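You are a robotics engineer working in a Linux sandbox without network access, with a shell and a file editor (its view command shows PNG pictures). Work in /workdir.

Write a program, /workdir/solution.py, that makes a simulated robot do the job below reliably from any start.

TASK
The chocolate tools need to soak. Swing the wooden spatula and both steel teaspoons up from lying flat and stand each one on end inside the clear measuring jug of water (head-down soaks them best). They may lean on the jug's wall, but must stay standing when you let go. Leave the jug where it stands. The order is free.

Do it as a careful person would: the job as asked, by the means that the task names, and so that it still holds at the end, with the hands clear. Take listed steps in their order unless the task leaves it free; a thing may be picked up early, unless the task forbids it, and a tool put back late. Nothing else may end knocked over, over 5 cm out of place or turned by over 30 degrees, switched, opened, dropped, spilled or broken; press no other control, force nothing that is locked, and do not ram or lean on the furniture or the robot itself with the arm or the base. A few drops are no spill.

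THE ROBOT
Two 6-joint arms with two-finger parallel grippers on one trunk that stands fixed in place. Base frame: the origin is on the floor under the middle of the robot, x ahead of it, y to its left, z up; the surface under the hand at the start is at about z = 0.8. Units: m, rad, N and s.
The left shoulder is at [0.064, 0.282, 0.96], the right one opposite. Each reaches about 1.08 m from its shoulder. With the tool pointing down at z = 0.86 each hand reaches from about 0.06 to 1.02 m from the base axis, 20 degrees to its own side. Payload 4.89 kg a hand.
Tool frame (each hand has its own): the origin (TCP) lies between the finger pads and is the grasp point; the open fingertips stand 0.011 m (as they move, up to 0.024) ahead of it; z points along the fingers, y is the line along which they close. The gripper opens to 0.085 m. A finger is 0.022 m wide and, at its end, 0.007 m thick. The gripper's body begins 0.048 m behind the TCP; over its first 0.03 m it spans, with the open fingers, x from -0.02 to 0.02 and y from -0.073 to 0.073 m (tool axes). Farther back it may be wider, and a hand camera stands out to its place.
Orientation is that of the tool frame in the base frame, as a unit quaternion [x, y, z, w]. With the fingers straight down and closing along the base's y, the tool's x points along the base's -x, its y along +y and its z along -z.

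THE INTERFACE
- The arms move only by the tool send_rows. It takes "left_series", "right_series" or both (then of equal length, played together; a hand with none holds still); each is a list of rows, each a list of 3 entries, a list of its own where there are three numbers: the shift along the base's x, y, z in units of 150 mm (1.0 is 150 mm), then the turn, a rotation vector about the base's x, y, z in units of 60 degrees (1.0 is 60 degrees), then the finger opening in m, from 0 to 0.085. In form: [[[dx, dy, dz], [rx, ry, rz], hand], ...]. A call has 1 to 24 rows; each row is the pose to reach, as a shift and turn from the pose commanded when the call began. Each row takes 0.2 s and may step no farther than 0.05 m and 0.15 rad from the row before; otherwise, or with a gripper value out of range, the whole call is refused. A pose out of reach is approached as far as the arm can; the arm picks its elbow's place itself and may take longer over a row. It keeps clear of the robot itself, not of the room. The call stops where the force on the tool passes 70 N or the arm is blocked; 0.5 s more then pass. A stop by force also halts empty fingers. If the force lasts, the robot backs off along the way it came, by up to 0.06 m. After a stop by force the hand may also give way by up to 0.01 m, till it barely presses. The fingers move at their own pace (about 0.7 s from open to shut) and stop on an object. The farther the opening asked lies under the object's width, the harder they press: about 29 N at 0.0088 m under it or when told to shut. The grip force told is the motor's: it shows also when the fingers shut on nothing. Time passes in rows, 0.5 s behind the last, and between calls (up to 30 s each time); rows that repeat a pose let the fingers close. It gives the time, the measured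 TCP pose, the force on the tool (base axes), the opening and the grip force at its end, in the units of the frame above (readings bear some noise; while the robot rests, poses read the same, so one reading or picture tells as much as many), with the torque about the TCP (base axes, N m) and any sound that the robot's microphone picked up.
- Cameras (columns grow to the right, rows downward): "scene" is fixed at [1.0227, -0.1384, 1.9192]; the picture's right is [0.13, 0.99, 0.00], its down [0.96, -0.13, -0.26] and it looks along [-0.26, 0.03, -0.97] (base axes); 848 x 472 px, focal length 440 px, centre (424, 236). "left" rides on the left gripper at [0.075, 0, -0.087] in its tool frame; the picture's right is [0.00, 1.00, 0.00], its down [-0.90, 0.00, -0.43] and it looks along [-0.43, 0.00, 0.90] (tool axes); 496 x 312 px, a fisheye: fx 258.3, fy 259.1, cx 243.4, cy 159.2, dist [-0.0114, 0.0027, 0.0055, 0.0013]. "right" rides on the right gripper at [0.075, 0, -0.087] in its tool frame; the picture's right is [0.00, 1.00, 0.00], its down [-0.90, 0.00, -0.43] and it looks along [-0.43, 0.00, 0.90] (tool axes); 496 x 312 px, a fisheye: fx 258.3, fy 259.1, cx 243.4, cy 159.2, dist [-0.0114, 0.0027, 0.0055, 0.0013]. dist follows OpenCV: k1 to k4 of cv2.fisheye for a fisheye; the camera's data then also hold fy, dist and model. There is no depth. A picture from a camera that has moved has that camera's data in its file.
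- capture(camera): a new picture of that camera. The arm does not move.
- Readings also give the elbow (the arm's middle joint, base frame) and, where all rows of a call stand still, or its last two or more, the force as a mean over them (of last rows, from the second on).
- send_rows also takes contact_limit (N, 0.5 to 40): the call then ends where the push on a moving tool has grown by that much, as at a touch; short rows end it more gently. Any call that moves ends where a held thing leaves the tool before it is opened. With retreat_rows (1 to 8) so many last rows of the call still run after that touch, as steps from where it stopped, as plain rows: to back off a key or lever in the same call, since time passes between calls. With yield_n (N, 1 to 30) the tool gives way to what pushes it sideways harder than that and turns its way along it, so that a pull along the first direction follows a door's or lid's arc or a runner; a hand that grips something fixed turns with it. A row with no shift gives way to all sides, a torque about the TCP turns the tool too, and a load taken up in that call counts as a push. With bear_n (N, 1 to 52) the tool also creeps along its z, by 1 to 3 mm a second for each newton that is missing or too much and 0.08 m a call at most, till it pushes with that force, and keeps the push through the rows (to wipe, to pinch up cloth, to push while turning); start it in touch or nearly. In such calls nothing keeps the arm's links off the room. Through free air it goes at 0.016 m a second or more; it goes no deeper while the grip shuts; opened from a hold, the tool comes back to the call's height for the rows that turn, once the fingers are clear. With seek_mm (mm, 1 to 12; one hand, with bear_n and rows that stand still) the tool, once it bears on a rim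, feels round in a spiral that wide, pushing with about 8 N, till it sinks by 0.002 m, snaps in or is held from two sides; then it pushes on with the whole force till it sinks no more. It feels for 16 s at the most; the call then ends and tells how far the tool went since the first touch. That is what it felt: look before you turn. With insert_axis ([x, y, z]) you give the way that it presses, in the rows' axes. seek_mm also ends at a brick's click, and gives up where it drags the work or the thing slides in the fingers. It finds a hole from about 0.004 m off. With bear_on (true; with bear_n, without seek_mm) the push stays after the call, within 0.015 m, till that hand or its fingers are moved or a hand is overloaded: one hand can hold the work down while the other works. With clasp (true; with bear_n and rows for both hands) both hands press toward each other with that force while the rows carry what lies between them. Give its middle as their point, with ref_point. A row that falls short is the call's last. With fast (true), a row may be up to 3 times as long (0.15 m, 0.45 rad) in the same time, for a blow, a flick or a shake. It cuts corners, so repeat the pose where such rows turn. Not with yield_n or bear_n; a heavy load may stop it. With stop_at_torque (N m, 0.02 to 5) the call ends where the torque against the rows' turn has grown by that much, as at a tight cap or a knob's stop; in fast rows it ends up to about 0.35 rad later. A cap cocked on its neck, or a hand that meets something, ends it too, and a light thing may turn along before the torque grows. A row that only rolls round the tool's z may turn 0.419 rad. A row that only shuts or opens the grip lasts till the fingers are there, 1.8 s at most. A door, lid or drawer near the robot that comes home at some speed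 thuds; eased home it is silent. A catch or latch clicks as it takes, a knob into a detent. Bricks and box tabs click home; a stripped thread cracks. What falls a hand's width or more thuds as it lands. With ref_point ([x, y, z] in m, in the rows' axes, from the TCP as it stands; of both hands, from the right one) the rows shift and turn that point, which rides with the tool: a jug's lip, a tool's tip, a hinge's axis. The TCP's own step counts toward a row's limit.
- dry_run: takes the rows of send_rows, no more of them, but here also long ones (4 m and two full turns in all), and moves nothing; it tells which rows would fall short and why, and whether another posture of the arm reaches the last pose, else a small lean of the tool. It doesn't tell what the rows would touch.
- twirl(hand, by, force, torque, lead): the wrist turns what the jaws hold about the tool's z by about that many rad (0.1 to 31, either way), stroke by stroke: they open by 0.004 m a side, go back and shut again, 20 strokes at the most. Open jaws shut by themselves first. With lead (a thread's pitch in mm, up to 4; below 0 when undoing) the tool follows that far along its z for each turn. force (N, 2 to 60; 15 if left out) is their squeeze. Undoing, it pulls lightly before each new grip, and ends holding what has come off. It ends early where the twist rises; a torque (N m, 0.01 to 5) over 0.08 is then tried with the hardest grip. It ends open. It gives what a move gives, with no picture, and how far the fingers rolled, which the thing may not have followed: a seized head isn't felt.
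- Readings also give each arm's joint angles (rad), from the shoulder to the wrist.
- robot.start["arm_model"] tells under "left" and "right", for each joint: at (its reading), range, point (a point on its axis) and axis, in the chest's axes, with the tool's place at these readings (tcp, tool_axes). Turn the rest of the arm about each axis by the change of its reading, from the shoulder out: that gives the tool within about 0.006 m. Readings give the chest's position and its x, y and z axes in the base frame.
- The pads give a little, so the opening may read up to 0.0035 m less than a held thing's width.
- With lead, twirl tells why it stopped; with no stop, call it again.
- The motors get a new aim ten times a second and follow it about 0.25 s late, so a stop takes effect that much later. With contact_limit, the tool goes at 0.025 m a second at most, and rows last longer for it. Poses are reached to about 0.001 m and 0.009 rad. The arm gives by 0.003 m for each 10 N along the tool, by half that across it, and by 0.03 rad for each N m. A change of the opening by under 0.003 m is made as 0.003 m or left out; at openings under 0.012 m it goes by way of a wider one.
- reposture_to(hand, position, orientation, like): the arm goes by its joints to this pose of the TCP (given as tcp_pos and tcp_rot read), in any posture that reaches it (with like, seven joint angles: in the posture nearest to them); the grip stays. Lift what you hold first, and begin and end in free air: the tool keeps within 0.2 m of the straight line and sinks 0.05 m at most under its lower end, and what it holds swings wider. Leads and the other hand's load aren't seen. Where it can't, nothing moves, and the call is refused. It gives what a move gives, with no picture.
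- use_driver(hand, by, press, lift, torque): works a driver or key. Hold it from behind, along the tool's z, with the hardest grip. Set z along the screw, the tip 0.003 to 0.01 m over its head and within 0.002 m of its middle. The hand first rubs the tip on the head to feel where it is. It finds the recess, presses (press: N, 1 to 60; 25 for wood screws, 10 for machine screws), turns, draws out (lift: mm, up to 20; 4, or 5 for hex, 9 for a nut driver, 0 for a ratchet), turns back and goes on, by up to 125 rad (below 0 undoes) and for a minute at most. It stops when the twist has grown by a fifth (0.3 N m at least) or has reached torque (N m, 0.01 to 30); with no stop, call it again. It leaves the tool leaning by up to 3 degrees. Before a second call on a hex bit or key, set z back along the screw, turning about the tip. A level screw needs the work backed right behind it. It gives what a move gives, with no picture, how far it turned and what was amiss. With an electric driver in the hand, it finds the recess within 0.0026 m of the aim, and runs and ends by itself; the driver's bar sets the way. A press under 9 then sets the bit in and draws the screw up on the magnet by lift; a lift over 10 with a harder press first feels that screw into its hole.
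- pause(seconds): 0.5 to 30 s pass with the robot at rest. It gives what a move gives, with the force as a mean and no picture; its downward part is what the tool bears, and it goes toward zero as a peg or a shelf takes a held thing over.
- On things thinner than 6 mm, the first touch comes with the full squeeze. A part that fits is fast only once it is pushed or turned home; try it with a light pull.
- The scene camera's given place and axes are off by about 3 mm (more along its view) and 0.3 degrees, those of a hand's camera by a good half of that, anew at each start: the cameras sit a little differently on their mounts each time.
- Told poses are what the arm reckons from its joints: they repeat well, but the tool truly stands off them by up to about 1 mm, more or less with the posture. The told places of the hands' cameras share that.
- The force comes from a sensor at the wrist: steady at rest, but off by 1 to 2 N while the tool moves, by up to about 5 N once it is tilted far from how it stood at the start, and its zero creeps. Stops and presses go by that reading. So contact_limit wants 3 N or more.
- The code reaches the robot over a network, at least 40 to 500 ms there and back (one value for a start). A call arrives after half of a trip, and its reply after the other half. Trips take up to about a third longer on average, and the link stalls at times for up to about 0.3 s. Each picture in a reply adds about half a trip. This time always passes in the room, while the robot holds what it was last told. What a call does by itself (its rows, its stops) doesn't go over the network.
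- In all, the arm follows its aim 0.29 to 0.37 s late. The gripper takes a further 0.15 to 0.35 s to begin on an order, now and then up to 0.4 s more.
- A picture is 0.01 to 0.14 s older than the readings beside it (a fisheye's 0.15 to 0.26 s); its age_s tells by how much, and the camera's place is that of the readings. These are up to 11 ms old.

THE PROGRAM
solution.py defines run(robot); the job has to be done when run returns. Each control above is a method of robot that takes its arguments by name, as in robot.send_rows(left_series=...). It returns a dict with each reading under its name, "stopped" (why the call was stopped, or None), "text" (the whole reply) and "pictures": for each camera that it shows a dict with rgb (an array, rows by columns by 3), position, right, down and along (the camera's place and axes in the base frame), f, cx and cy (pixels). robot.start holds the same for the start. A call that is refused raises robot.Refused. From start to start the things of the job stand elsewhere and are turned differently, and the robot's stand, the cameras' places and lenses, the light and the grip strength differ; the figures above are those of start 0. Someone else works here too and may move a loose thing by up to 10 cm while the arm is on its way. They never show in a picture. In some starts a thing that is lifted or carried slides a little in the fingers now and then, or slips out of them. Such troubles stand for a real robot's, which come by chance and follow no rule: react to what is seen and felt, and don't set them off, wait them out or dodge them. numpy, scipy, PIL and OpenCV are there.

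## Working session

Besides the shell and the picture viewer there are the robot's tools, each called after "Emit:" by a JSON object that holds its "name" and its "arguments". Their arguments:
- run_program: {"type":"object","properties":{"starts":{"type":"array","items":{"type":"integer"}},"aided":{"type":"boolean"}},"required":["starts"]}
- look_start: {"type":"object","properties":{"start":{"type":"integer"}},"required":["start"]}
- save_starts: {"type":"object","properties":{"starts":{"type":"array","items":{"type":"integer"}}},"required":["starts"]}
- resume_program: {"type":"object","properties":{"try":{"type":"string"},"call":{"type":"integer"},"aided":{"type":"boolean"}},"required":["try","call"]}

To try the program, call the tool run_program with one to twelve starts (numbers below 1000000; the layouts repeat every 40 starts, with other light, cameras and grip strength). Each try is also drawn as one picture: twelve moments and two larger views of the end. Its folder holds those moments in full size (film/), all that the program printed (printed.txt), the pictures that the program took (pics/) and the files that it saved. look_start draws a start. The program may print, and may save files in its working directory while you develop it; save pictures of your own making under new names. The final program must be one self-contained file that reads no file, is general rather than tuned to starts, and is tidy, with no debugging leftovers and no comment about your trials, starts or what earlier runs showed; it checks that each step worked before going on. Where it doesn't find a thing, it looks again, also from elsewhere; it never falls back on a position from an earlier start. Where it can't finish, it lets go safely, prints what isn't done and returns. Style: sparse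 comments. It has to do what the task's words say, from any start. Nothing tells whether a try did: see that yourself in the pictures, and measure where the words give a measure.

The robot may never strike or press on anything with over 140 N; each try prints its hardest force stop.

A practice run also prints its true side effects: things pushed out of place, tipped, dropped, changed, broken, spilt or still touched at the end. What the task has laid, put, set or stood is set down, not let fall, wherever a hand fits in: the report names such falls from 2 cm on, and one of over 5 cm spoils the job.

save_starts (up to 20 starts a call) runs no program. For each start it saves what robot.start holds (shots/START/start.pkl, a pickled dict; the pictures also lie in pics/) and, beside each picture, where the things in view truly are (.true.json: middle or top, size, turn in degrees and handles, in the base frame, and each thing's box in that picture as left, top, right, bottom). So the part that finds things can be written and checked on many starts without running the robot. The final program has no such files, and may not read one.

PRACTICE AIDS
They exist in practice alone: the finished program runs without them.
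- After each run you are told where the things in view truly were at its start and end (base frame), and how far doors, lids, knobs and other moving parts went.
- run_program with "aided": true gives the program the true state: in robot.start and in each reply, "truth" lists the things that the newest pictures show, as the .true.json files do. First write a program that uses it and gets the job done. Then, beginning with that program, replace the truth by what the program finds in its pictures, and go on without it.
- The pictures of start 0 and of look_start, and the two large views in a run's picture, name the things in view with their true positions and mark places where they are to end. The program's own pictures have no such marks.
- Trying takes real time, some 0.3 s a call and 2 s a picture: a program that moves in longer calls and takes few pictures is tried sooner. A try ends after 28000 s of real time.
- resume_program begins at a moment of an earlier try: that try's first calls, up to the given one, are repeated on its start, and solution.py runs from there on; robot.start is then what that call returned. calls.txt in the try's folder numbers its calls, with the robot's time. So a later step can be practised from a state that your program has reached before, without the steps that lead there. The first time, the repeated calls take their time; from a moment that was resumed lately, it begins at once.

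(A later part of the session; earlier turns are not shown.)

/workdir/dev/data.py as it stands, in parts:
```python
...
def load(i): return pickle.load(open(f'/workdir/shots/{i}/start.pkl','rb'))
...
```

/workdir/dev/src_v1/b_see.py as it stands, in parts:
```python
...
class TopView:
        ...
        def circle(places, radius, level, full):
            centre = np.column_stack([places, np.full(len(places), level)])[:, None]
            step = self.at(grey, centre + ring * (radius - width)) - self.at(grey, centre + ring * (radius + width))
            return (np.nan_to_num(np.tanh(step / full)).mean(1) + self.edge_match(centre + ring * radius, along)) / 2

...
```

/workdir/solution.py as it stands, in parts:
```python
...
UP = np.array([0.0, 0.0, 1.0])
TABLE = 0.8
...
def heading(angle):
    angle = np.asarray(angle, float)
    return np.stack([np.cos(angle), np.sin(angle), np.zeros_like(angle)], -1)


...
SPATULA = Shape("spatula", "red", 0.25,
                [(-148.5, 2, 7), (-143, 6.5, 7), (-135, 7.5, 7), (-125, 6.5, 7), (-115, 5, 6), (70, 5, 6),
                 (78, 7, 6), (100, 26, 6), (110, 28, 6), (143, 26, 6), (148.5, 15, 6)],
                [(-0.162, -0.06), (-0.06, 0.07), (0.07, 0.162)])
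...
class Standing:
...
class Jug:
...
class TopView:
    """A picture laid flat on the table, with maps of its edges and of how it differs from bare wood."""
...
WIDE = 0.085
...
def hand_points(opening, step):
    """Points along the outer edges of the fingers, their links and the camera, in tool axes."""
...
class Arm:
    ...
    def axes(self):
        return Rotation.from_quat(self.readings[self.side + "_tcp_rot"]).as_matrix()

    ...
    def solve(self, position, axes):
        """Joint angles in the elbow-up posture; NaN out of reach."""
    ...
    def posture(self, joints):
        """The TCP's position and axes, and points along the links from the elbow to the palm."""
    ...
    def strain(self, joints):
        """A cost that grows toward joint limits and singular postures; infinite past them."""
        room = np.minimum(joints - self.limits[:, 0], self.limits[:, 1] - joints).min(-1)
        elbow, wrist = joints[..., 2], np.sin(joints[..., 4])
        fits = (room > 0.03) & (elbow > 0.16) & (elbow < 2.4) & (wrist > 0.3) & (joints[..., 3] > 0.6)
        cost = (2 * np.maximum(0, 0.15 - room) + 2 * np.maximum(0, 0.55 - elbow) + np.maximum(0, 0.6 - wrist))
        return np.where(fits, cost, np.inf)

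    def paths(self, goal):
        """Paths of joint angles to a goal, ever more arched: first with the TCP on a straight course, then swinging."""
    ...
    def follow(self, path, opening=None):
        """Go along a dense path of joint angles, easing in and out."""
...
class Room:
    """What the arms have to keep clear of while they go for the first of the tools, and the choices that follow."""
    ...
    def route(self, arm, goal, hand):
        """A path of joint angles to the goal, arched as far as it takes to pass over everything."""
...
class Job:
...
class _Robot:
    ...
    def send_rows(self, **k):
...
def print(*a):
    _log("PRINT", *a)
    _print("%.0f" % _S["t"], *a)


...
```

View /workdir/dev/z.png

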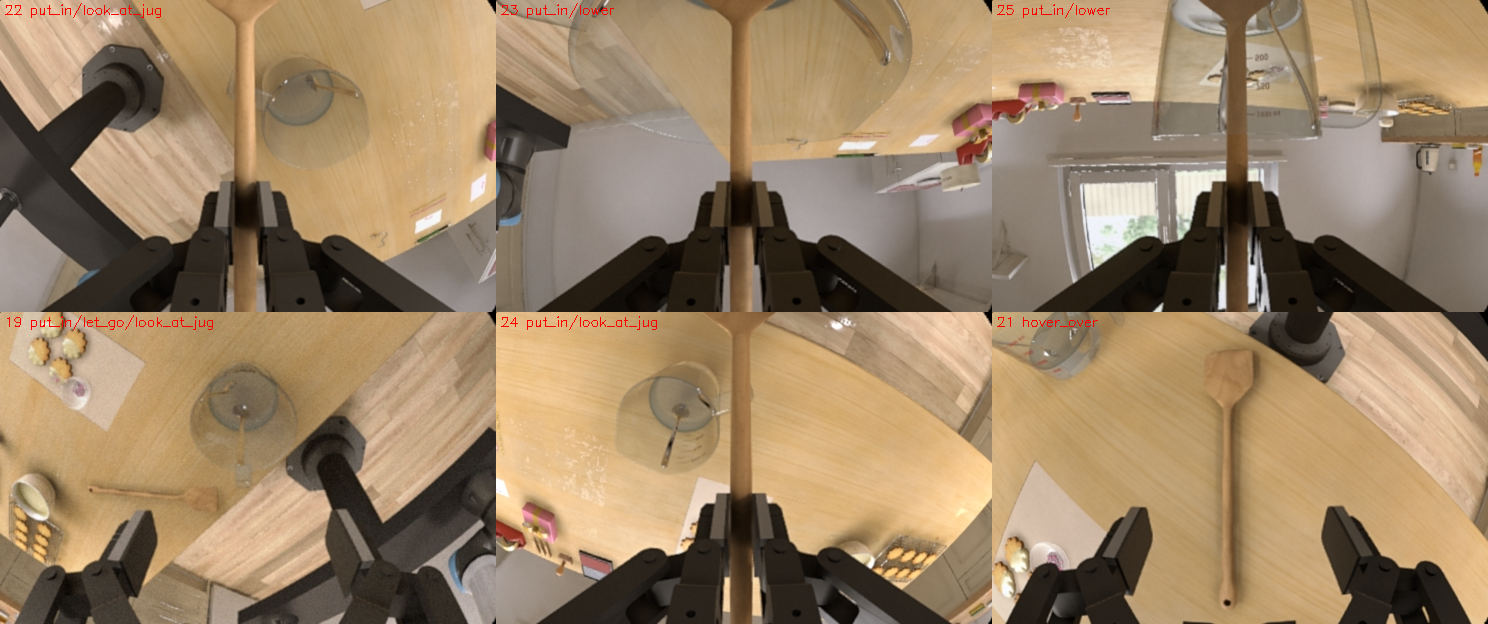

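```bash
cd /workdir/dev; cat src/[a-y]_*.py > ../solution.py; cat >> ../solution.py <<'E'

def run(robot):
    np.set_printoptions(precision=3, suppress=True, linewidth=200)
    rd = dict(robot.start)
    print({k: v for k, v in rd.items() if k not in ("pictures", "arm_model", "truth")})
    if "arm_model" not in robot.start:
        import pickle
        robot.start.update(pickle.load(open("/workdir/runs/013_start0/c025.pkl", "rb"))["start"])
    arm = Arm(robot, "left", rd)
    print("ik", arm.joints)
    away = -heading(np.radians(200)) * np.sign(heading(np.radians(200)) @ arm.axes[:, 2])
    for s in np.linspace(0, 1, 7):
        print(s, arm.solve(arm.position + s * (0.09 * away + 0.05 * UP), arm.axes))
    rows = [[((s * (0.09 * away + 0.05 * UP)) / 0.15).tolist(), [0, 0, 0], 0.045] for s in np.linspace(0, 1, 7)[1:]]
    print(robot.dry_run(left_series=rows)["text"])
    r = robot.send_rows(left_series=rows)
    print(r["text"])
    rd.update(r)
    print("ik", arm.joints)
    for i, path in enumerate(arm.paths(arm.home)):
        pos, ax, _ = arm.posture(path)
        print(i, pos[[0, 2, 4, 6, 8, 12]].round(3).tolist(), path[[0, 4, 8], 3:].round(2).tolist())
E
```

```text
(no output)
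```

Emit:
{"name": "resume_program", "arguments": {"try": "013_start0", "call": 170, "aided": true}}

```text
start 0: the program ran to its end; ended at 425 s after 2 calls; force stops 0; side effects: none; picture: runs/014_start0/film.png
truly, at the start (base frame, m): stirring spoon middle [1.002, 0.149, 0.807], turned -149.0 degrees; measuring jug middle [0.713, -0.133, 0.872], turned 130.0 degrees; teaspoon middle [1.075, -0.215, 0.807], turned 5.0 degrees; wooden spatula middle [0.738, 0.145, 0.806], turned -144.0 degrees
truly, at the end (base frame, m): stirring spoon middle [0.701, -0.115, 0.872], turned -45.0 degrees; measuring jug middle [0.713, -0.133, 0.872], turned 130.0 degrees; teaspoon middle [0.757, -0.141, 0.872], turned -163.0 degrees; wooden spatula middle [0.674, -0.162, 0.951], turned 21.0 degrees; flat clear gift bag middle [0.942, -0.335, 0.801], its own corners [[0.859, -0.266, 0.802], [0.852, -0.395, 0.803], [1.031, -0.405, 0.801], [1.038, -0.275, 0.801]], 100% lying open
truly, parts that move: ink pad lid turns from 0 (shut) to 178 (open) degrees: 178 at the start, 178 to 178 on the way, 178 at the end
.97], [2.07, 2.6, 1.0]]
11 [[0.603, -0.188, 1.015], [0.624, -0.166, 1.02], [0.644, -0.143, 1.026], [0.662, -0.119, 1.032], [0.679, -0.094, 1.037], [0.708, -0.043, 1.048]] [[2.67, 2.66, 0.92], [2.61, 2.61, 0.87], [2.55, 2.55, 0.83]]
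12 [[0.603, -0.188, 1.015], [0.603, -0.188, 1.015], [0.603, -0.188, 1.015], [0.617, -0.173, 1.019], [0.64, -0.147, 1.025], [0.68, -0.092, 1.038]] [[2.67, 2.66, 0.92], [2.67, 2.66, 0.92], [2.61, 2.61, 0.88]]
13 [[0.603, -0.188, 1.015], [0.623, -0.165, 1.028], [0.642, -0.141, 1.04], [0.659, -0.116, 1.052], [0.674, -0.09, 1.063], [0.701, -0.037, 1.082]] [[2.67, 2.66, 0.92], [2.58, 2.61, 0.87], [2.51, 2.55, 0.83]]
14 [[0.603, -0.188, 1.015], [0.601, -0.185, 1.034], [0.599, -0.183, 1.05], [0.612, -0.166, 1.064], [0.633, -0.139, 1.076], [0.671, -0.083, 1.089]] [[2.67, 2.66, 0.92], [2.61, 2.66, 0.92], [2.53, 2.61, 0.88]]
15 [[0.603, -0.188, 1.015], [0.622, -0.164, 1.035], [0.64, -0.139, 1.054], [0.656, -0.112, 1.072], [0.669, -0.085, 1.088], [0.692, -0.03, 1.115]] [[2.67, 2.66, 0.92], [2.56, 2.61, 0.87], [2.47, 2.55, 0.83]]
16 [[0.603, -0.188, 1.015], [0.599, -0.182, 1.054], [0.595, -0.177, 1.084], [0.605, -0.157, 1.108], [0.623, -0.127, 1.126], [0.658, -0.07, 1.139]] [[2.67, 2.66, 0.92], [2.56, 2.66, 0.92], [2.46, 2.61, 0.88]]
17 [[0.603, -0.188, 1.015], [0.621, -0.163, 1.043], [0.638, -0.136, 1.07], [0.651, -0.108, 1.094], [0.663, -0.079, 1.115], [0.68, -0.02, 1.152]] [[2.67, 2.66, 0.92], [2.54, 2.61, 0.87], [2.42, 2.55, 0.83]]
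18 [[0.603, -0.188, 1.015], [0.596, -0.178, 1.076], [0.589, -0.168, 1.123], [0.595, -0.144, 1.158], [0.61, -0.111, 1.18], [0.64, -0.053, 1.193]] [[2.67, 2.66, 0.92], [2.5, 2.66, 0.92], [2.37, 2.61, 0.88]]
19 [[0.603, -0.188, 1.015], [0.62, -0.16, 1.057], [0.633, -0.131, 1.095], [0.643, -0.099, 1.13], [0.65, -0.066, 1.161], [0.657, -0.0, 1.211]] [[2.67, 2.66, 0.92], [2.5, 2.61, 0.87], [2.35, 2.55, 0.83]]
20 [[0.603, -0.188, 1.015], [0.59, -0.171, 1.113], [0.575, -0.15, 1.185], [0.573, -0.115, 1.236], [0.58, -0.076, 1.266], [0.604, -0.018, 1.278]] [[2.67, 2.66, 0.92], [2.4, 2.66, 0.92], [2.22, 2.61, 0.88]]
21 [[0.603, -0.188, 1.015], [0.617, -0.157, 1.075], [0.626, -0.122, 1.129], [0.63, -0.085, 1.177], [0.63, -0.046, 1.219], [0.619, 0.031, 1.285]] [[2.67, 2.66, 0.92], [2.45, 2.61, 0.87], [2.25, 2.55, 0.83]]
22 [[0.603, -0.188, 1.015], [0.581, -0.158, 1.16], [0.552, -0.118, 1.264], [0.534, -0.066, 1.332], [0.529, -0.016, 1.368], [0.542, 0.043, 1.378]] [[2.67, 2.66, 0.92], [2.27, 2.66, 0.92], [2.03, 2.61, 0.88]]
```

```bash
cd /workdir; cut -c1-900 runs/014_start0/printed.txt | head -50
```

```text
{'stopped': None, 'text': "time: 423.0\nleft_tcp_pos: [0.6508, -0.1697, 0.9858]\nleft_tcp_rot: [-0.144, 0.819, 0.094, 0.547]\nleft_wrist_force: [2.0, -1.9, 2.6]\nleft_mean force: [1.77, -2.02, 2.7]\nleft_ft_torque: [0.05, 0.48, 0.46]\nleft_finger_gap: 0.0455\nleft_gripper_force: 0.1\nleft_joint angles: [0.876, 0.929, 0.0, 1.176, 2.794, 2.621, 0.813]\nleft_elbow: [0.273, 0.1539, 1.2149]\nright_tcp_pos: [0.4838, -0.5988, 1.1799]\nright_tcp_rot: [0.344, 0.939, -0.002, 0.0]\nright_wrist_force: [-0.4, 0.5, -0.8]\nright_mean force: [-0.25, 0.58, -0.61]\nright_ft_torque: [-0.08, -0.06, 0.02]\nright_finger_gap: 0.0851\nright_gripper_force: 0.2\nright_joint angles: [-0.693, -0.119, 0.0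, 1.588, 1.471, 1.574, 0.009]\nright_elbow: [0.0262, -0.3821, 1.3821]\nleft joints allow a turn about the tool's z of: [3.84, -2.094]\nchest position: [-0.0001, -0.0, 0.96]\nchest axes: [[1.0, 0.0, 0.0], [0.0, 1.0, 
ik [0.876 0.928 1.178 2.797 2.62  0.813]
0.0 [0.876 0.928 1.178 2.797 2.62  0.813]
0.16666666666666666 [0.894 0.906 1.192 2.763 2.632 0.842]
0.3333333333333333 [0.913 0.884 1.203 2.726 2.644 0.874]
0.5 [0.932 0.863 1.213 2.685 2.655 0.906]
0.6666666666666666 [0.952 0.843 1.22  2.642 2.666 0.941]
0.8333333333333333 [0.971 0.823 1.226 2.595 2.676 0.977]
1.0 [0.991 0.805 1.229 2.546 2.686 1.015]
left hand would fall short: row 4, 5, 6 (row 4: the arm would meet the robot's body; short by 0.011 m and 0.0 rad; no clear posture reaches the last pose from here; it does with the tool turned by [-0.087, -0.035, -0.244] rad about the base axes)
time: 424.9
left_tcp_pos: [0.6028, -0.1876, 1.0146]
left_tcp_rot: [-0.144, 0.819, 0.094, 0.547]
left_wrist_force: [1.9, -3.0, 2.9]
left_ft_torque: [0.09, 0.54, 0.58]
left_finger_gap: 0.0455
left_gripper_force: 0.0
left_joint angles: [0.941, 0.855, 0.0, 1.213, 2.665, 2.66, 0.922]
left_elbow: [0.2429, 0.1571, 1.2391]
left hand out of reach, approached as far as the arm can: row 4 (row 4: the arm would meet the robot's body; short by 0.011 m and 0.0 rad)
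right_tcp_pos: [0.4837, -0.5988, 1.1799]
right_tcp_rot: [0.344, 0.939, -0.002, 0.0]
right_wrist_force: [-0.3, 0.6, -0.5]
right_ft_torque: [-0.08, -0.05, 0.01]
right_finger_gap: 0.0851
right_gripper_force: 0.1
right_joint angles: [-0.693, -0.119, 0.0, 1.588, 1.471, 1.574, 0.009]
right_elbow: [0.0262, -0.3821, 1.3821]
left joints allow a turn about the tool's z of: [2.618, -0.175]
chest position: [-0.0001, -0.0, 0.96]
chest axes: [[1.0, 0.0, 0.0], [0.0, 1.0, 0.0], [0.0, 0.0, 1.0]]
ik [0.941 0.855 1.214 2.666 2.659 0.921]
0 [[0.603, -0.188, 1.015], [0.6, -0.168, 1.019], [0.597, -0.148, 1.023], [0.594, -0.129, 1.027], [0.591, -0.109, 1.031], [0.585, -0.07, 1.039]] [[2.67, 2.66, 0.92], [2.56, 2.63, 0.97], [2.46, 2.6, 1.0]]
1 [[0.603, -0.188, 1.015], [0.603, -0.188, 1.015], [0.603, -0.188, 1.015], [0.601, -0.174, 1.017], [0.597, -0.152, 1.022], [0.591, -0.107, 1.032]] [[2.67, 2.66, 0.92], [2.67, 2.66, 0.92], [2.57, 2.64, 0.96]]
2 [[0.603, -0.188, 1.015], [0.6, -0.168, 1.025], [0.597, -0.148, 1.036], [0.594, -0.129, 1.045], [0.591, -0.109, 1.055], [0.585, -0.07, 1.072]] [[2.67, 2.66, 0.92], [2.53, 2.63, 0.97], [2.41, 2.6, 1.0]]
3 [[0.603, -0.188, 1.015], [0.603, -0.188, 1.033], [0.603, -0.188, 1.046], [0.601, -0.174, 1.059], [0.597, -0.152, 1.069], [0.591, -0.107, 1.08]] [[2.67, 2.66, 0.92], [2.61, 2.66, 0.92], [2.48, 2.64, 0.96]]
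4 [[0.603, -0.188, 1.015], [0.6, -0.168, 1.032], [0.597, -0.148, 1.048], [0.594, -0.129, 1.064], [0.591, -0.109, 1.078], [0.585, -0.07, 1.104]] [[2.67, 2.66, 0.92], [2.51, 2.63, 0.97], [2.36, 2.6, 1.0]]
5 [[0.603, -0.188, 1.015], [0.603, -0.188, 1.05], [0.603, -0.188, 1.078], [0.601, -0.174, 1.1], [0.597, -0.152, 1.115], [0.591, -0.107, 1.128]] [[2.67, 2.66, 0.92], [2.55, 2.66, 0.92], [2.38, 2.64, 0.96]]
6 [[0.603, -0.188, 1.015], [0.6, -0.168, 1.039], [0.597, -0.148, 1.063], [0.594, -0.129, 1.084], [0.591, -0.109, 1.105], [0.585, -0.07, 1.14]] [[2.67, 2.66, 0.92], [2.48, 2.63, 0.97], [2.3, 2.6, 1.0]]
7 [[0.603, -0.188, 1.015], [0.603, -0.188, 1.071], [0.603, -0.188, 1.114], [0.601, -0.174, 1.146], [0.597, -0.152, 1.168], [0.591, -0.107, 1.182]] [[2.67, 2.66, 0.92], [2.48, 2.66, 0.92], [2.27, 2.64, 0.96]]
8 [[0.603, -0.188, 1.015], [0.6, -0.168, 1.052], [0.597, -0.148, 1.087], [0.594, -0.129, 1.119], [0.591, -0.109, 1.149], [0.585, -0.07, 1.201]] [[2.67, 2.66, 0.92], [2.43, 2.63, 0.97], [2.2, 2.6, 1.0]]
9 [[0.603, -0.188, 1.015], [0.603, -0.188, 1.104], [0.603, -0.188, 1.173], [0.601, -0.174, 1.224], [0.597, -0.152, 1.255], [0.591, -0.107, 1.272]] [[2.67, 2.66, 0.92], [2.35, 2.66, 0.92], [2.05, 2.64, 0.96]]
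10 [[0.603, -0.188, 1.015], [0.6, -0.168, 1.068], [0.597, -0.148, 1.118], [0.594, -0.129, 1.165], [0.591, -0.109, 1.207], [0.585, -0.07, 1.282]] [[2.67, 2.66, 0.92], [2.37, 2.63, 0.97], [2.07, 2.6, 1.0]]
11 [[0.603, -0.188, 1.015], [0.624, -0.166, 1.02], [0.644, -0.143, 1.026], [0.662, -0.119, 1.032], [0.679, -0.094, 1.037], [0.708, -0.043, 1.048]] [[2.67, 2.66, 0.92], [2.61, 2.61, 0.87], [2.55, 2.55, 0.83]]
12 [[0.603, -0.188, 1.015], [0.603, -0.188, 1.015], [0.603, -0.188, 1.015], [0.617, -0.173, 1.019], [0.64, -0.147, 1.025], [0.68, -0.092, 1.038]] [[2.67, 2.66, 0.92], [2.67, 2.66, 0.92], [2.61, 2.61, 0.88]]
13 [[0.603, -0.188, 1.015], [0.623, -0.165, 1.028], [0.642, -0.141, 1.04], [0.659, -0.116, 1.052], [0.674, -0.09, 1.063], [0.701, -0.037, 1.082]] [[2.67, 2.66, 0.92], [2.58, 2.61, 0.87], [2.51, 2.55, 0.83]]
14 [[0.603, -0.188, 1.015], [0.601, -0.185, 1.034], [0.599, -0.183, 1.05], [0.612, -0.166, 1.064], [0.633, -0.139, 1.076], [0.671, -0.083, 1.089]] [[2.67, 2.66, 0.92], [2.61, 2.66, 0.92], [2.53, 2.61, 0.88]]
15 [[0.603, -0.188, 1.015], [0.622, -0.164, 1.035], [0.64, -0.139, 1.054], [0.656, -0.112, 1.072], [0.669, -0.085, 1.088], [0.692, -0.03, 1.115]] [[2.67, 2.66, 0.92], [2.56, 2.61, 0.87], [2.47, 2.55, 0.83]]
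16 [[0.603, -0.188, 1.015], [0.599, -0.182, 1.054], [0.595, -0.177, 1.084], [0.605, -0.157, 1.108], [0.623, -0.127, 1.126], [0.658, -0.07, 1.139]] [[2.67, 2.66, 0.92], [2.56, 2.66, 0.92], [2.46, 2.61, 0.88]]
17 [[0.603, -0.188, 1.015], [0.621, -0.163, 1.043], [0.638, -0.136, 1.07], [0.651, -0.108, 1.094], [0.663, -0.079, 1.115], [0.68, -0.02, 1.152]] [[2.67, 2.66, 0.92], [2.54, 2.61, 0.87], [2.42, 2.55, 0.83]]
```

```bash
cd /workdir/dev; cat src/[a-y]_*.py > ../solution.py; cat >> ../solution.py <<'E'

def run(robot):
    import pickle
    np.set_printoptions(precision=3, suppress=True, linewidth=200)
    d = pickle.load(open("/workdir/runs/013_start0/c020.pkl", "rb"))
    robot.start.update(d["start"])
    job = Job(robot)
    arm = job.arms[0]
    scene = TopView({**d["picture"], "hidden": np.zeros(d["picture"]["rgb"].shape[:2], bool)}, (0.36, -0.7), (1.3, 0.75), 0.002)
    job.room = Room(scene, Jug(np.array([0.721, -0.145, TABLE]), np.radians(129)), [Standing(SPATULA, np.radians(200), False)])
    print(arm.joints, arm.position)
    path = job.room.route(arm, arm.home, hand_points(WIDE, 0.02))
    print(path[:20:2])
    def send(positions, axes, opening=None, **o):
        shifts = (np.array(positions[:24]) - arm.position) / 0.15
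        turns = Rotation.from_matrix(np.array(axes[:24]) @ arm.axes.T).as_rotvec() / (np.pi / 3)
        rows = [[s.tolist(), t.tolist(), 0.085] for s, t in zip(shifts, turns)]
        print(positions[:5], arm.solve(positions[:5], axes[:5]))
        r = robot.dry_run(left_series=rows)
        print({k: v for k, v in r.items()})
        r = robot.send_rows(left_series=rows)
        print(r["text"])
        raise Interrupted
    arm.send = send
    with suppress(Interrupted):
        arm.follow(path)
E
```

```text
(no output)
```

Emit:
{"name": "resume_program", "arguments": {"try": "013_start0", "call": 171, "aided": true}}

```text
start 0: the program ran to its end; ended at 428 s after 2 calls; force stops 1, the hardest at 287 N; side effects: measuring jug tipped; spilled 262 ml or g; measuring jug was pushed out of place; something was spilt; picture: runs/015_start0/film.png
truly, at the start (base frame, m): stirring spoon middle [1.002, 0.149, 0.807], turned -149.0 degrees; measuring jug middle [0.713, -0.133, 0.872], turned 130.0 degrees; teaspoon middle [1.075, -0.215, 0.807], turned 5.0 degrees; wooden spatula middle [0.738, 0.145, 0.806], turned -144.0 degrees
truly, at the end (base frame, m): stirring spoon middle [0.704, -0.113, 0.872], turned -51.0 degrees; measuring jug middle [0.713, -0.133, 0.872], turned 130.0 degrees; teaspoon middle [0.758, -0.142, 0.872], turned -164.0 degrees; wooden spatula middle [0.76, -0.132, 0.93], turned -161.0 degrees; flat clear gift bag middle [0.942, -0.335, 0.801], its own corners [[0.859, -0.266, 0.802], [0.852, -0.395, 0.803], [1.031, -0.405, 0.801], [1.038, -0.275, 0.801]], 100% lying open; small glass bowl of sprinkles middle [0.963, 0.027, 0.815], turned -90.0 degrees
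e robot's body; short by 0.015 m and 0.0 rad; another posture of the arm reaches the last pose)", 'left hand would fall short': "row 1, 2, 3 (row 1: the arm would meet the robot's body; short by 0.015 m and 0.0 rad; another posture of the arm reaches the last pose)", 'truth': [{'name': 'stirring spoon', 'centre': [0.701, -0.115, 0.872], 'size': [0.14, 0.029, 0.014], 'yaw': -45.0, 'tilt': 79, 'foot_top_z': [0.801, 0.943], 'handles': [[0.699, -0.112, 0.891]]}, {'name': 'measuring jug', 'centre': [0.713, -0.133, 0.872], 'size': [0.173, 0.12, 0.145], 'yaw': 130.0, 'tilt': 0, 'foot_top_z': [0.8, 0.945], 'handles': [[0.661, -0.071, 0.88]]}, {'name': 'teaspoon', 'centre': [0.757, -0.141, 0.872], 'size': [0.14, 0.029, 0.014], 'yaw': -163.0, 'tilt': 79, 'foot_top_z': [0.801, 0.943], 'handles': [[0.761, -0.14, 0.891]]}, {'name': 'wooden spatula', 'centre': [0.674, -0.162, 0.951], 'size': [0.297, 0.057, 0.011], 'yaw': 21.0, 'tilt': 98, 'foot_top_z': [0.803, 1.099], 'handles': [[0.666, -0.165, 1.012]]}, {'name': 'flat clear gift bag', 'centre': [0.942, -0.335, 0.801], 'corners': [[1.038, -0.275, 0.801], [0.859, -0.266, 0.802], [0.852, -0.395, 0.803], [1.031, -0.405, 0.801]], 'top_z': 0.803, 'own_corners': [[0.859, -0.266, 0.802], [0.852, -0.395, 0.803], [1.031, -0.405, 0.801], [1.038, -0.275, 0.801]], 'lies_open': 1.0}], 'pictures': {}}
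time: 427.9
left_tcp_pos: [0.6357, -0.1903, 1.0026]
left_tcp_rot: [-0.14, 0.804, 0.105, 0.568]
left_wrist_force: [63.3, 4.6, 27.7]
left_ft_torque: [1.07, 4.32, -2.39]
left_finger_gap: 0.0711
left_gripper_force: 0.1
left_joint angles: [0.915, 0.953, 0.0, 1.117, 2.766, 2.69, 0.81]
left_elbow: [0.266, 0.1411, 1.206]
left hand out of reach, approached as far as the arm can: row 1 (row 1: the arm would meet the robot's body; short by 0.015 m and 0.0 rad)
right_tcp_pos: [0.4833, -0.5983, 1.1808]
right_tcp_rot: [0.344, 0.939, -0.002, 0.001]
right_wrist_force: [-0.9, 0.8, 0.0]
right_ft_torque: [-0.13, -0.11, 0.02]
right_finger_gap: 0.0851
right_gripper_force: 0.1
right_joint angles: [-0.693, -0.119, 0.0, 1.587, 1.471, 1.574, 0.009]
right_elbow: [0.0262, -0.3821, 1.382]
left joints allow a turn about the tool's z of: [2.269, -2.094]
chest position: [-0.0004, 0.0002, 0.96]
chest axes: [[1.0, 0.0, 0.0003], [0.0, 1.0, -0.0002], [-0.0003, 0.0002, 1.0]]
stops so far: 1, the hardest at 287 N
stopped in row 2 (left hand): the force on the tool passed its limit at 287 N (the readings are from after the stop); the commanded pose is now the measured one
```

```bash
cd /workdir; cut -c1-1200 runs/015_start0/printed.txt | head -70
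```

```text
[0.94  0.856 1.214 2.667 2.659 0.92 ] [ 0.603 -0.188  1.014]
[[0.94  0.856 1.214 2.667 2.659 0.92 ]
 [0.94  0.794 1.171 2.562 2.659 0.92 ]
 [0.94  0.756 1.124 2.477 2.659 0.92 ]
 [0.931 0.701 1.114 2.372 2.651 0.938]
 [0.915 0.637 1.133 2.266 2.635 0.964]
 [0.898 0.585 1.165 2.189 2.616 0.986]
 [0.879 0.538 1.199 2.124 2.595 1.003]
 [0.859 0.493 1.228 2.062 2.573 1.016]
 [0.838 0.451 1.253 2.003 2.548 1.023]
 [0.815 0.41  1.275 1.949 2.522 1.026]]
[[ 0.603 -0.188  1.034]
 [ 0.603 -0.188  1.073]
 [ 0.603 -0.188  1.113]
 [ 0.601 -0.173  1.148]
 [ 0.596 -0.143  1.173]] [[0.94  0.833 1.201 2.631 2.659 0.92 ]
 [0.94  0.791 1.168 2.556 2.659 0.92 ]
 [0.94  0.756 1.124 2.478 2.659 0.92 ]
 [0.93  0.696 1.116 2.365 2.65  0.94 ]
 [0.908 0.615 1.145 2.232 2.628 0.974]]
{'stopped': None, 'text': "left hand would fall short: row 1, 2, 3 (row 1: the arm would meet the robot's body; short by 0.015 m and 0.0 rad; another posture of the arm reaches the last pose)", 'left hand would fall short': "row 1, 2, 3 (row 1: the arm would meet the robot's body; short by 0.015 m and 0.0 rad; another posture of the arm reaches the last pose)", 'truth': [{'name': 'stirring spoon', 'centre': [0.701, -0.115, 0.872], 'size': [0.14, 0.029, 0.014], 'yaw': -45.0, 'tilt': 79, 'foot_top_z': [0.801, 0.943], 'handles': [[0.699, -0.112, 0.891]]}, {'name': 'measuring jug', 'centre': [0.713, -0.133, 0.872], 'size': [0.173, 0.12, 0.145], 'yaw': 130.0, 'tilt': 0, 'foot_top_z': [0.8, 0.945], 'handles': [[0.661, -0.071, 0.88]]}, {'name': 'teaspoon', 'centre': [0.757, -0.141, 0.872], 'size': [0.14, 0.029, 0.014], 'yaw': -163.0, 'tilt': 79, 'foot_top_z': [0.801, 0.943], 'handles': [[0.761, -0.14, 0.891]]}, {'name': 'wooden spatula', 'centre': [0.674, -0.162, 0.951], 'size': [0.297, 0.057, 0.011], 'yaw': 21.0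, 'tilt': 98, 'foot_top_z': [0.803, 1.099], 'handles': [[0.666, -0.165, 1.012]]}, {'name': 'flat clear gift bag', 'centre': [0.942, -0.335, 0.801], 'corners': [[1.038, -0.275, 0.8
time: 427.9
left_tcp_pos: [0.6357, -0.1903, 1.0026]
left_tcp_rot: [-0.14, 0.804, 0.105, 0.568]
left_wrist_force: [63.3, 4.6, 27.7]
left_ft_torque: [1.07, 4.32, -2.39]
left_finger_gap: 0.0711
left_gripper_force: 0.1
left_joint angles: [0.915, 0.953, 0.0, 1.117, 2.766, 2.69, 0.81]
left_elbow: [0.266, 0.1411, 1.206]
left hand out of reach, approached as far as the arm can: row 1 (row 1: the arm would meet the robot's body; short by 0.015 m and 0.0 rad)
right_tcp_pos: [0.4833, -0.5983, 1.1808]
right_tcp_rot: [0.344, 0.939, -0.002, 0.001]
right_wrist_force: [-0.9, 0.8, 0.0]
right_ft_torque: [-0.13, -0.11, 0.02]
right_finger_gap: 0.0851
right_gripper_force: 0.1
right_joint angles: [-0.693, -0.119, 0.0, 1.587, 1.471, 1.574, 0.009]
right_elbow: [0.0262, -0.3821, 1.382]
left joints allow a turn about the tool's z of: [2.269, -2.094]
chest position: [-0.0004, 0.0002, 0.96]
chest axes: [[1.0, 0.0, 0.0003], [0.0, 1.0, -0.0002], [-0.0003, 0.0002, 1.0]]
stops so far: 1, the hardest at 287 N
stopped in row 2 (left hand): the force on the tool passed its limit at 287 N (the readings are from after the stop); the commanded pose is now the measured one
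```

```bash
cd /workdir/dev; cat src/[a-y]_*.py > ../solution.py; cat >> ../solution.py <<'E'

def run(robot):
    import pickle
    job = Job(robot)
    rng = np.random.default_rng(0)
    for arm in job.arms:
        arm.follow(np.linspace(arm.joints, arm.home, 40))
    out = []
    for arm in job.arms:
        n = 0
        while n < 450:
            goal = np.array([rng.uniform(-1.3, 1.4), rng.uniform(-0.5, 1.6), rng.uniform(0.16, 2.4), rng.uniform(0.6, 4.0),
                             rng.uniform(0.3, 2.84), rng.uniform(-3, 3)])
            if n % 2:
                goal[0] = rng.uniform(0.7, 1.4)
            p, a, _ = arm.posture(goal)
            if not np.isfinite(arm.strain(goal)) or not 0.8 < p[2] < 1.4 or p[0] < 0.35 or a[2, 2] > 0.1:
                continue
            n += 1
            path = np.linspace(arm.home, goal, 25)[1:]
            positions, axes, _ = arm.posture(path)
            shifts = (positions - arm.position) / 0.15
            turns = Rotation.from_matrix(axes @ arm.axes.T).as_rotvec() / (np.pi / 3)
            rows = [[s.tolist(), t.tolist(), 0.085] for s, t in zip(shifts, turns)]
            try:
                r = robot.dry_run(**{arm.side + "_series": rows})
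                out.append((arm.side, path, r["text"], list(r)))
            except robot.Refused as e:
                out.append((arm.side, path, "REFUSED " + str(e), []))
    pickle.dump(out, open("dry.pkl", "wb"))
E
```

```text
(no output)
```

Emit:
{"name": "run_program", "arguments": {"starts": [0], "aided": true}}

```text
start 0: the program ran to its end; ended at 217 s after 902 calls; force stops 0; side effects: none; picture: runs/016_start0/film.png
truly, at the start (base frame, m): stirring spoon middle [1.002, 0.149, 0.807], turned -149.0 degrees; measuring jug middle [0.713, -0.133, 0.872], turned 130.0 degrees; teaspoon middle [1.075, -0.215, 0.807], turned 5.0 degrees; wooden spatula middle [0.738, 0.145, 0.806], turned -144.0 degrees
truly, at the end (base frame, m): stirring spoon middle [1.002, 0.149, 0.807], turned -149.0 degrees; measuring jug middle [0.713, -0.133, 0.872], turned 130.0 degrees; teaspoon middle [1.075, -0.215, 0.807], turned 5.0 degrees; wooden spatula middle [0.738, 0.145, 0.806], turned -144.0 degrees
```

```bash
cd /workdir/dev; cat > t11.py <<'E'
import pickle,re,glob,collections,numpy as np,sys
np.set_printoptions(precision=2,suppress=True,linewidth=200)
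out=pickle.load(open(glob.glob('/workdir/runs/'+sys.argv[1]+'*/dry.pkl')[0],'rb'))
C=collections.Counter(); bad=[]; good=[]
for side,path,text,keys in out:
    m=re.search(r'\(row (\d+): (.*?);',text)
    C[(side,m.group(2) if m else text[:80],tuple(keys))]+=1
    k=int(m.group(1))-1 if m else 24
    if text.startswith('REFUSED'): continue
    good+= [(side=='left',*q) for q in path[:k]]
    if m: bad.append((side=='left',m.group(2),path[k],path[k-1]))
for c in C.most_common(): print(c)
good=np.array(good)
import cv2
im=np.full((700,1800,3),255,np.uint8)
for j,(a,b) in enumerate([(0,1),(3,4),(2,1)]):
    def px(q): return (int(600*j+ (q[a]+1.4)*200 if a==0 else 600*j+q[a]*140), int(650-(q[b]+.6)*(250 if b==1 else 170)))
    for g in good: cv2.circle(im,px(g[1:]),1,(150,220,150),-1)
    for s,why,q,q0 in bad: cv2.circle(im,px(q),3,(0,0,255) if 'body' in why else (255,0,0),-1 if s else 1)
cv2.imwrite('z.png',im)
for s,why,q,q0 in sorted(bad,key=lambda b:b[2][0])[:60]: print(int(s),why[:40],q)
print('max good pan',good[:,1].max())
E
python t11.py 016
```

```text
(('right', 'every row is in reach', ('stopped', 'text', 'every row is in reach', 'truth', 'pictures')), 343)
(('left', 'every row is in reach', ('stopped', 'text', 'every row is in reach', 'truth', 'pictures')), 331)
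(('left', 'joint 6 at its end (1 is at the shoulder)', ('stopped', 'text', 'left hand would fall short', 'truth', 'pictures')), 52)
(('right', 'joint 3 at its end (1 is at the shoulder)', ('stopped', 'text', 'right hand would fall short', 'truth', 'pictures')), 31)
(('left', "the arm would meet the robot's body", ('stopped', 'text', 'left hand would fall short', 'truth', 'pictures')), 29)
(('right', "the arm would meet the robot's body", ('stopped', 'text', 'right hand would fall short', 'truth', 'pictures')), 29)
(('right', 'joint 6 at its end (1 is at the shoulder)', ('stopped', 'text', 'right hand would fall short', 'truth', 'pictures')), 27)
(('left', 'joint 3 at its end (1 is at the shoulder)', ('stopped', 'text', 'left hand would fall short', 'truth', 'pictures')), 22)
(('right', 'the arm would meet the other arm', ('stopped', 'text', 'right hand would fall short', 'truth', 'pictures')), 20)
(('left', 'the arm would meet the other arm', ('stopped', 'text', 'left hand would fall short', 'truth', 'pictures')), 16)
1 joint 6 at its end (1 is at the shoulder [-1.26  0.22  1.    0.75  1.17  2.56]
1 joint 6 at its end (1 is at the shoulder [-1.09  0.73  1.73  3.17  1.62  2.76]
0 the arm would meet the robot's body [-1.06  1.11  0.83  2.64  2.6   0.73]
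0 the arm would meet the robot's body [-0.93  1.02  0.94  1.38  2.71 -1.69]
0 the arm would meet the robot's body [-0.88  0.65  0.81  2.68  2.56  0.96]
0 the arm would meet the robot's body [-0.84  1.01  0.92  0.87  2.65 -2.34]
1 joint 6 at its end (1 is at the shoulder [-0.78  0.26  2.24  3.63  0.52 -2.53]
1 the arm would meet the robot's body [-0.67  0.42  0.82  1.28  2.64 -2.46]
1 the arm would meet the robot's body [-0.64  0.75  0.56  0.87  2.76 -2.87]
1 the arm would meet the robot's body [-0.57  0.07  2.24  2.66  2.59  0.87]
0 joint 6 at its end (1 is at the shoulder [-0.46  0.93  1.37  2.71  0.87 -2.78]
0 joint 3 at its end (1 is at the shoulder [-0.38  1.32  0.35  3.25  0.5  -1.89]
0 joint 3 at its end (1 is at the shoulder [-0.3   0.49  1.03  1.8   0.93 -2.68]
1 the arm would meet the robot's body [-0.21  0.74  0.71  1.55  2.64  0.59]
1 the arm would meet the robot's body [-0.19  1.09  0.71  1.67  2.63 -2.24]
0 joint 6 at its end (1 is at the shoulder [-0.18 -0.25  1.51  1.04  1.38 -2.74]
1 joint 6 at its end (1 is at the shoulder [-0.14  0.31  1.64  1.9   2.44 -2.65]
1 joint 6 at its end (1 is at the shoulder [-0.14  0.51  1.88  3.03  1.15 -2.54]
1 joint 6 at its end (1 is at the shoulder [-0.09  0.31  0.71  1.12  1.41 -2.6 ]
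0 the arm would meet the robot's body [-0.07  0.96  1.21  3.17  2.62  1.14]
1 the arm would meet the robot's body [0.   1.16 0.53 2.27 2.55 1.25]
1 joint 6 at its end (1 is at the shoulder [ 0.01 -0.21  1.62  1.18  1.49 -2.46]
1 joint 6 at its end (1 is at the shoulder [ 0.02  0.34  1.82  3.35  1.47 -2.37]
1 joint 6 at its end (1 is at the shoulder [ 0.05  0.94  0.93  1.23  2.47 -2.23]
0 joint 3 at its end (1 is at the shoulder [ 0.06  1.07  1.15  3.26  0.55 -1.81]
0 joint 6 at its end (1 is at the shoulder [ 0.08  0.03  1.26  1.55  1.69 -2.41]
1 joint 6 at its end (1 is at the shoulder [ 0.11  0.31  1.67  1.32  2.27 -2.25]
0 the arm would meet the robot's body [0.16 1.06 0.91 2.05 2.6  0.67]
1 the arm would meet the robot's body [0.18 0.59 1.86 1.75 2.57 0.79]
1 joint 6 at its end (1 is at the shoulder [ 0.19  0.19  1.88  2.68  0.96 -2.1 ]
1 joint 6 at its end (1 is at the shoulder [ 0.27  0.36  1.51  1.33  0.88 -2.38]
1 the arm would meet the robot's body [ 0.29  0.98  1.39  3.68  2.34 -2.86]
0 the arm would meet the robot's body [ 0.3   0.11  1.82  2.91  2.62 -1.85]
1 joint 6 at its end (1 is at the shoulder [ 0.3   0.55  1.04  1.02  2.4  -1.96]
1 joint 6 at its end (1 is at the shoulder [ 0.31  0.26  1.74  1.16  2.24 -1.87]
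0 joint 6 at its end (1 is at the shoulder [ 0.33  0.31  1.71  1.33  2.32 -2.04]
1 joint 3 at its end (1 is at the shoulder [ 0.35  0.16  1.54  2.58  0.9  -1.81]
0 the arm would meet the robot's body [0.35 1.24 0.17 2.11 2.58 1.24]
1 joint 6 at its end (1 is at the shoulder [ 0.36  0.54  1.5   2.51  1.83 -2.19]
0 joint 3 at its end (1 is at the shoulder [ 0.36  0.68  0.91  1.62  2.28 -2.21]
0 joint 3 at its end (1 is at the shoulder [ 0.36  0.49  0.63  1.55  2.34 -2.38]
1 joint 6 at its end (1 is at the shoulder [ 0.37  0.75  1.3   2.44  1.15 -2.18]
0 joint 3 at its end (1 is at the shoulder [ 0.37  0.35  1.1   2.29  1.21 -2.1 ]
1 the arm would meet the robot's body [0.37 1.21 0.84 2.33 2.56 1.17]
1 joint 3 at its end (1 is at the shoulder [ 0.38  1.05  0.73  2.97  1.54 -2.09]
1 joint 6 at its end (1 is at the shoulder [ 0.39  0.48  1.52  1.54  2.4  -1.94]
0 joint 6 at its end (1 is at the shoulder [ 0.39  0.03  1.59  2.07  1.73 -2.16]
1 joint 6 at its end (1 is at the shoulder [ 0.41  0.48  1.4   0.96  2.31 -1.82]
0 joint 6 at its end (1 is at the shoulder [ 0.41  0.97  0.62  0.92  1.86 -2.04]
1 joint 3 at its end (1 is at the shoulder [ 0.42  0.72  0.53  2.07  1.63 -2.22]
0 joint 3 at its end (1 is at the shoulder [ 0.43  0.75  1.11  2.61  0.84 -1.91]
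0 joint 3 at its end (1 is at the shoulder [ 0.43  0.5   0.9   1.07  2.5  -1.88]
0 joint 3 at its end (1 is at the shoulder [ 0.43  0.44  0.81  1.67  0.98 -1.93]
0 joint 6 at its end (1 is at the shoulder [ 0.44  0.38  1.76  2.19  2.44 -2.11]
1 joint 6 at its end (1 is at the shoulder [ 0.44  0.26  1.8   2.96  1.27 -2.  ]
0 joint 6 at its end (1 is at the shoulder [ 0.45  0.57  1.19  1.9   2.16 -2.06]
1 joint 6 at its end (1 is at the shoulder [ 0.45  0.28  1.57  1.63  1.69 -2.07]
1 joint 6 at its end (1 is at the shoulder [ 0.46  0.73  1.44  2.12  0.72 -2.02]
1 the arm would meet the robot's body [ 0.46  0.81  0.49  1.94  2.62 -2.29]
0 joint 6 at its end (1 is at the shoulder [ 0.47  0.21  1.23  0.97  1.9  -1.93]
max good pan 1.2083293449920012
```

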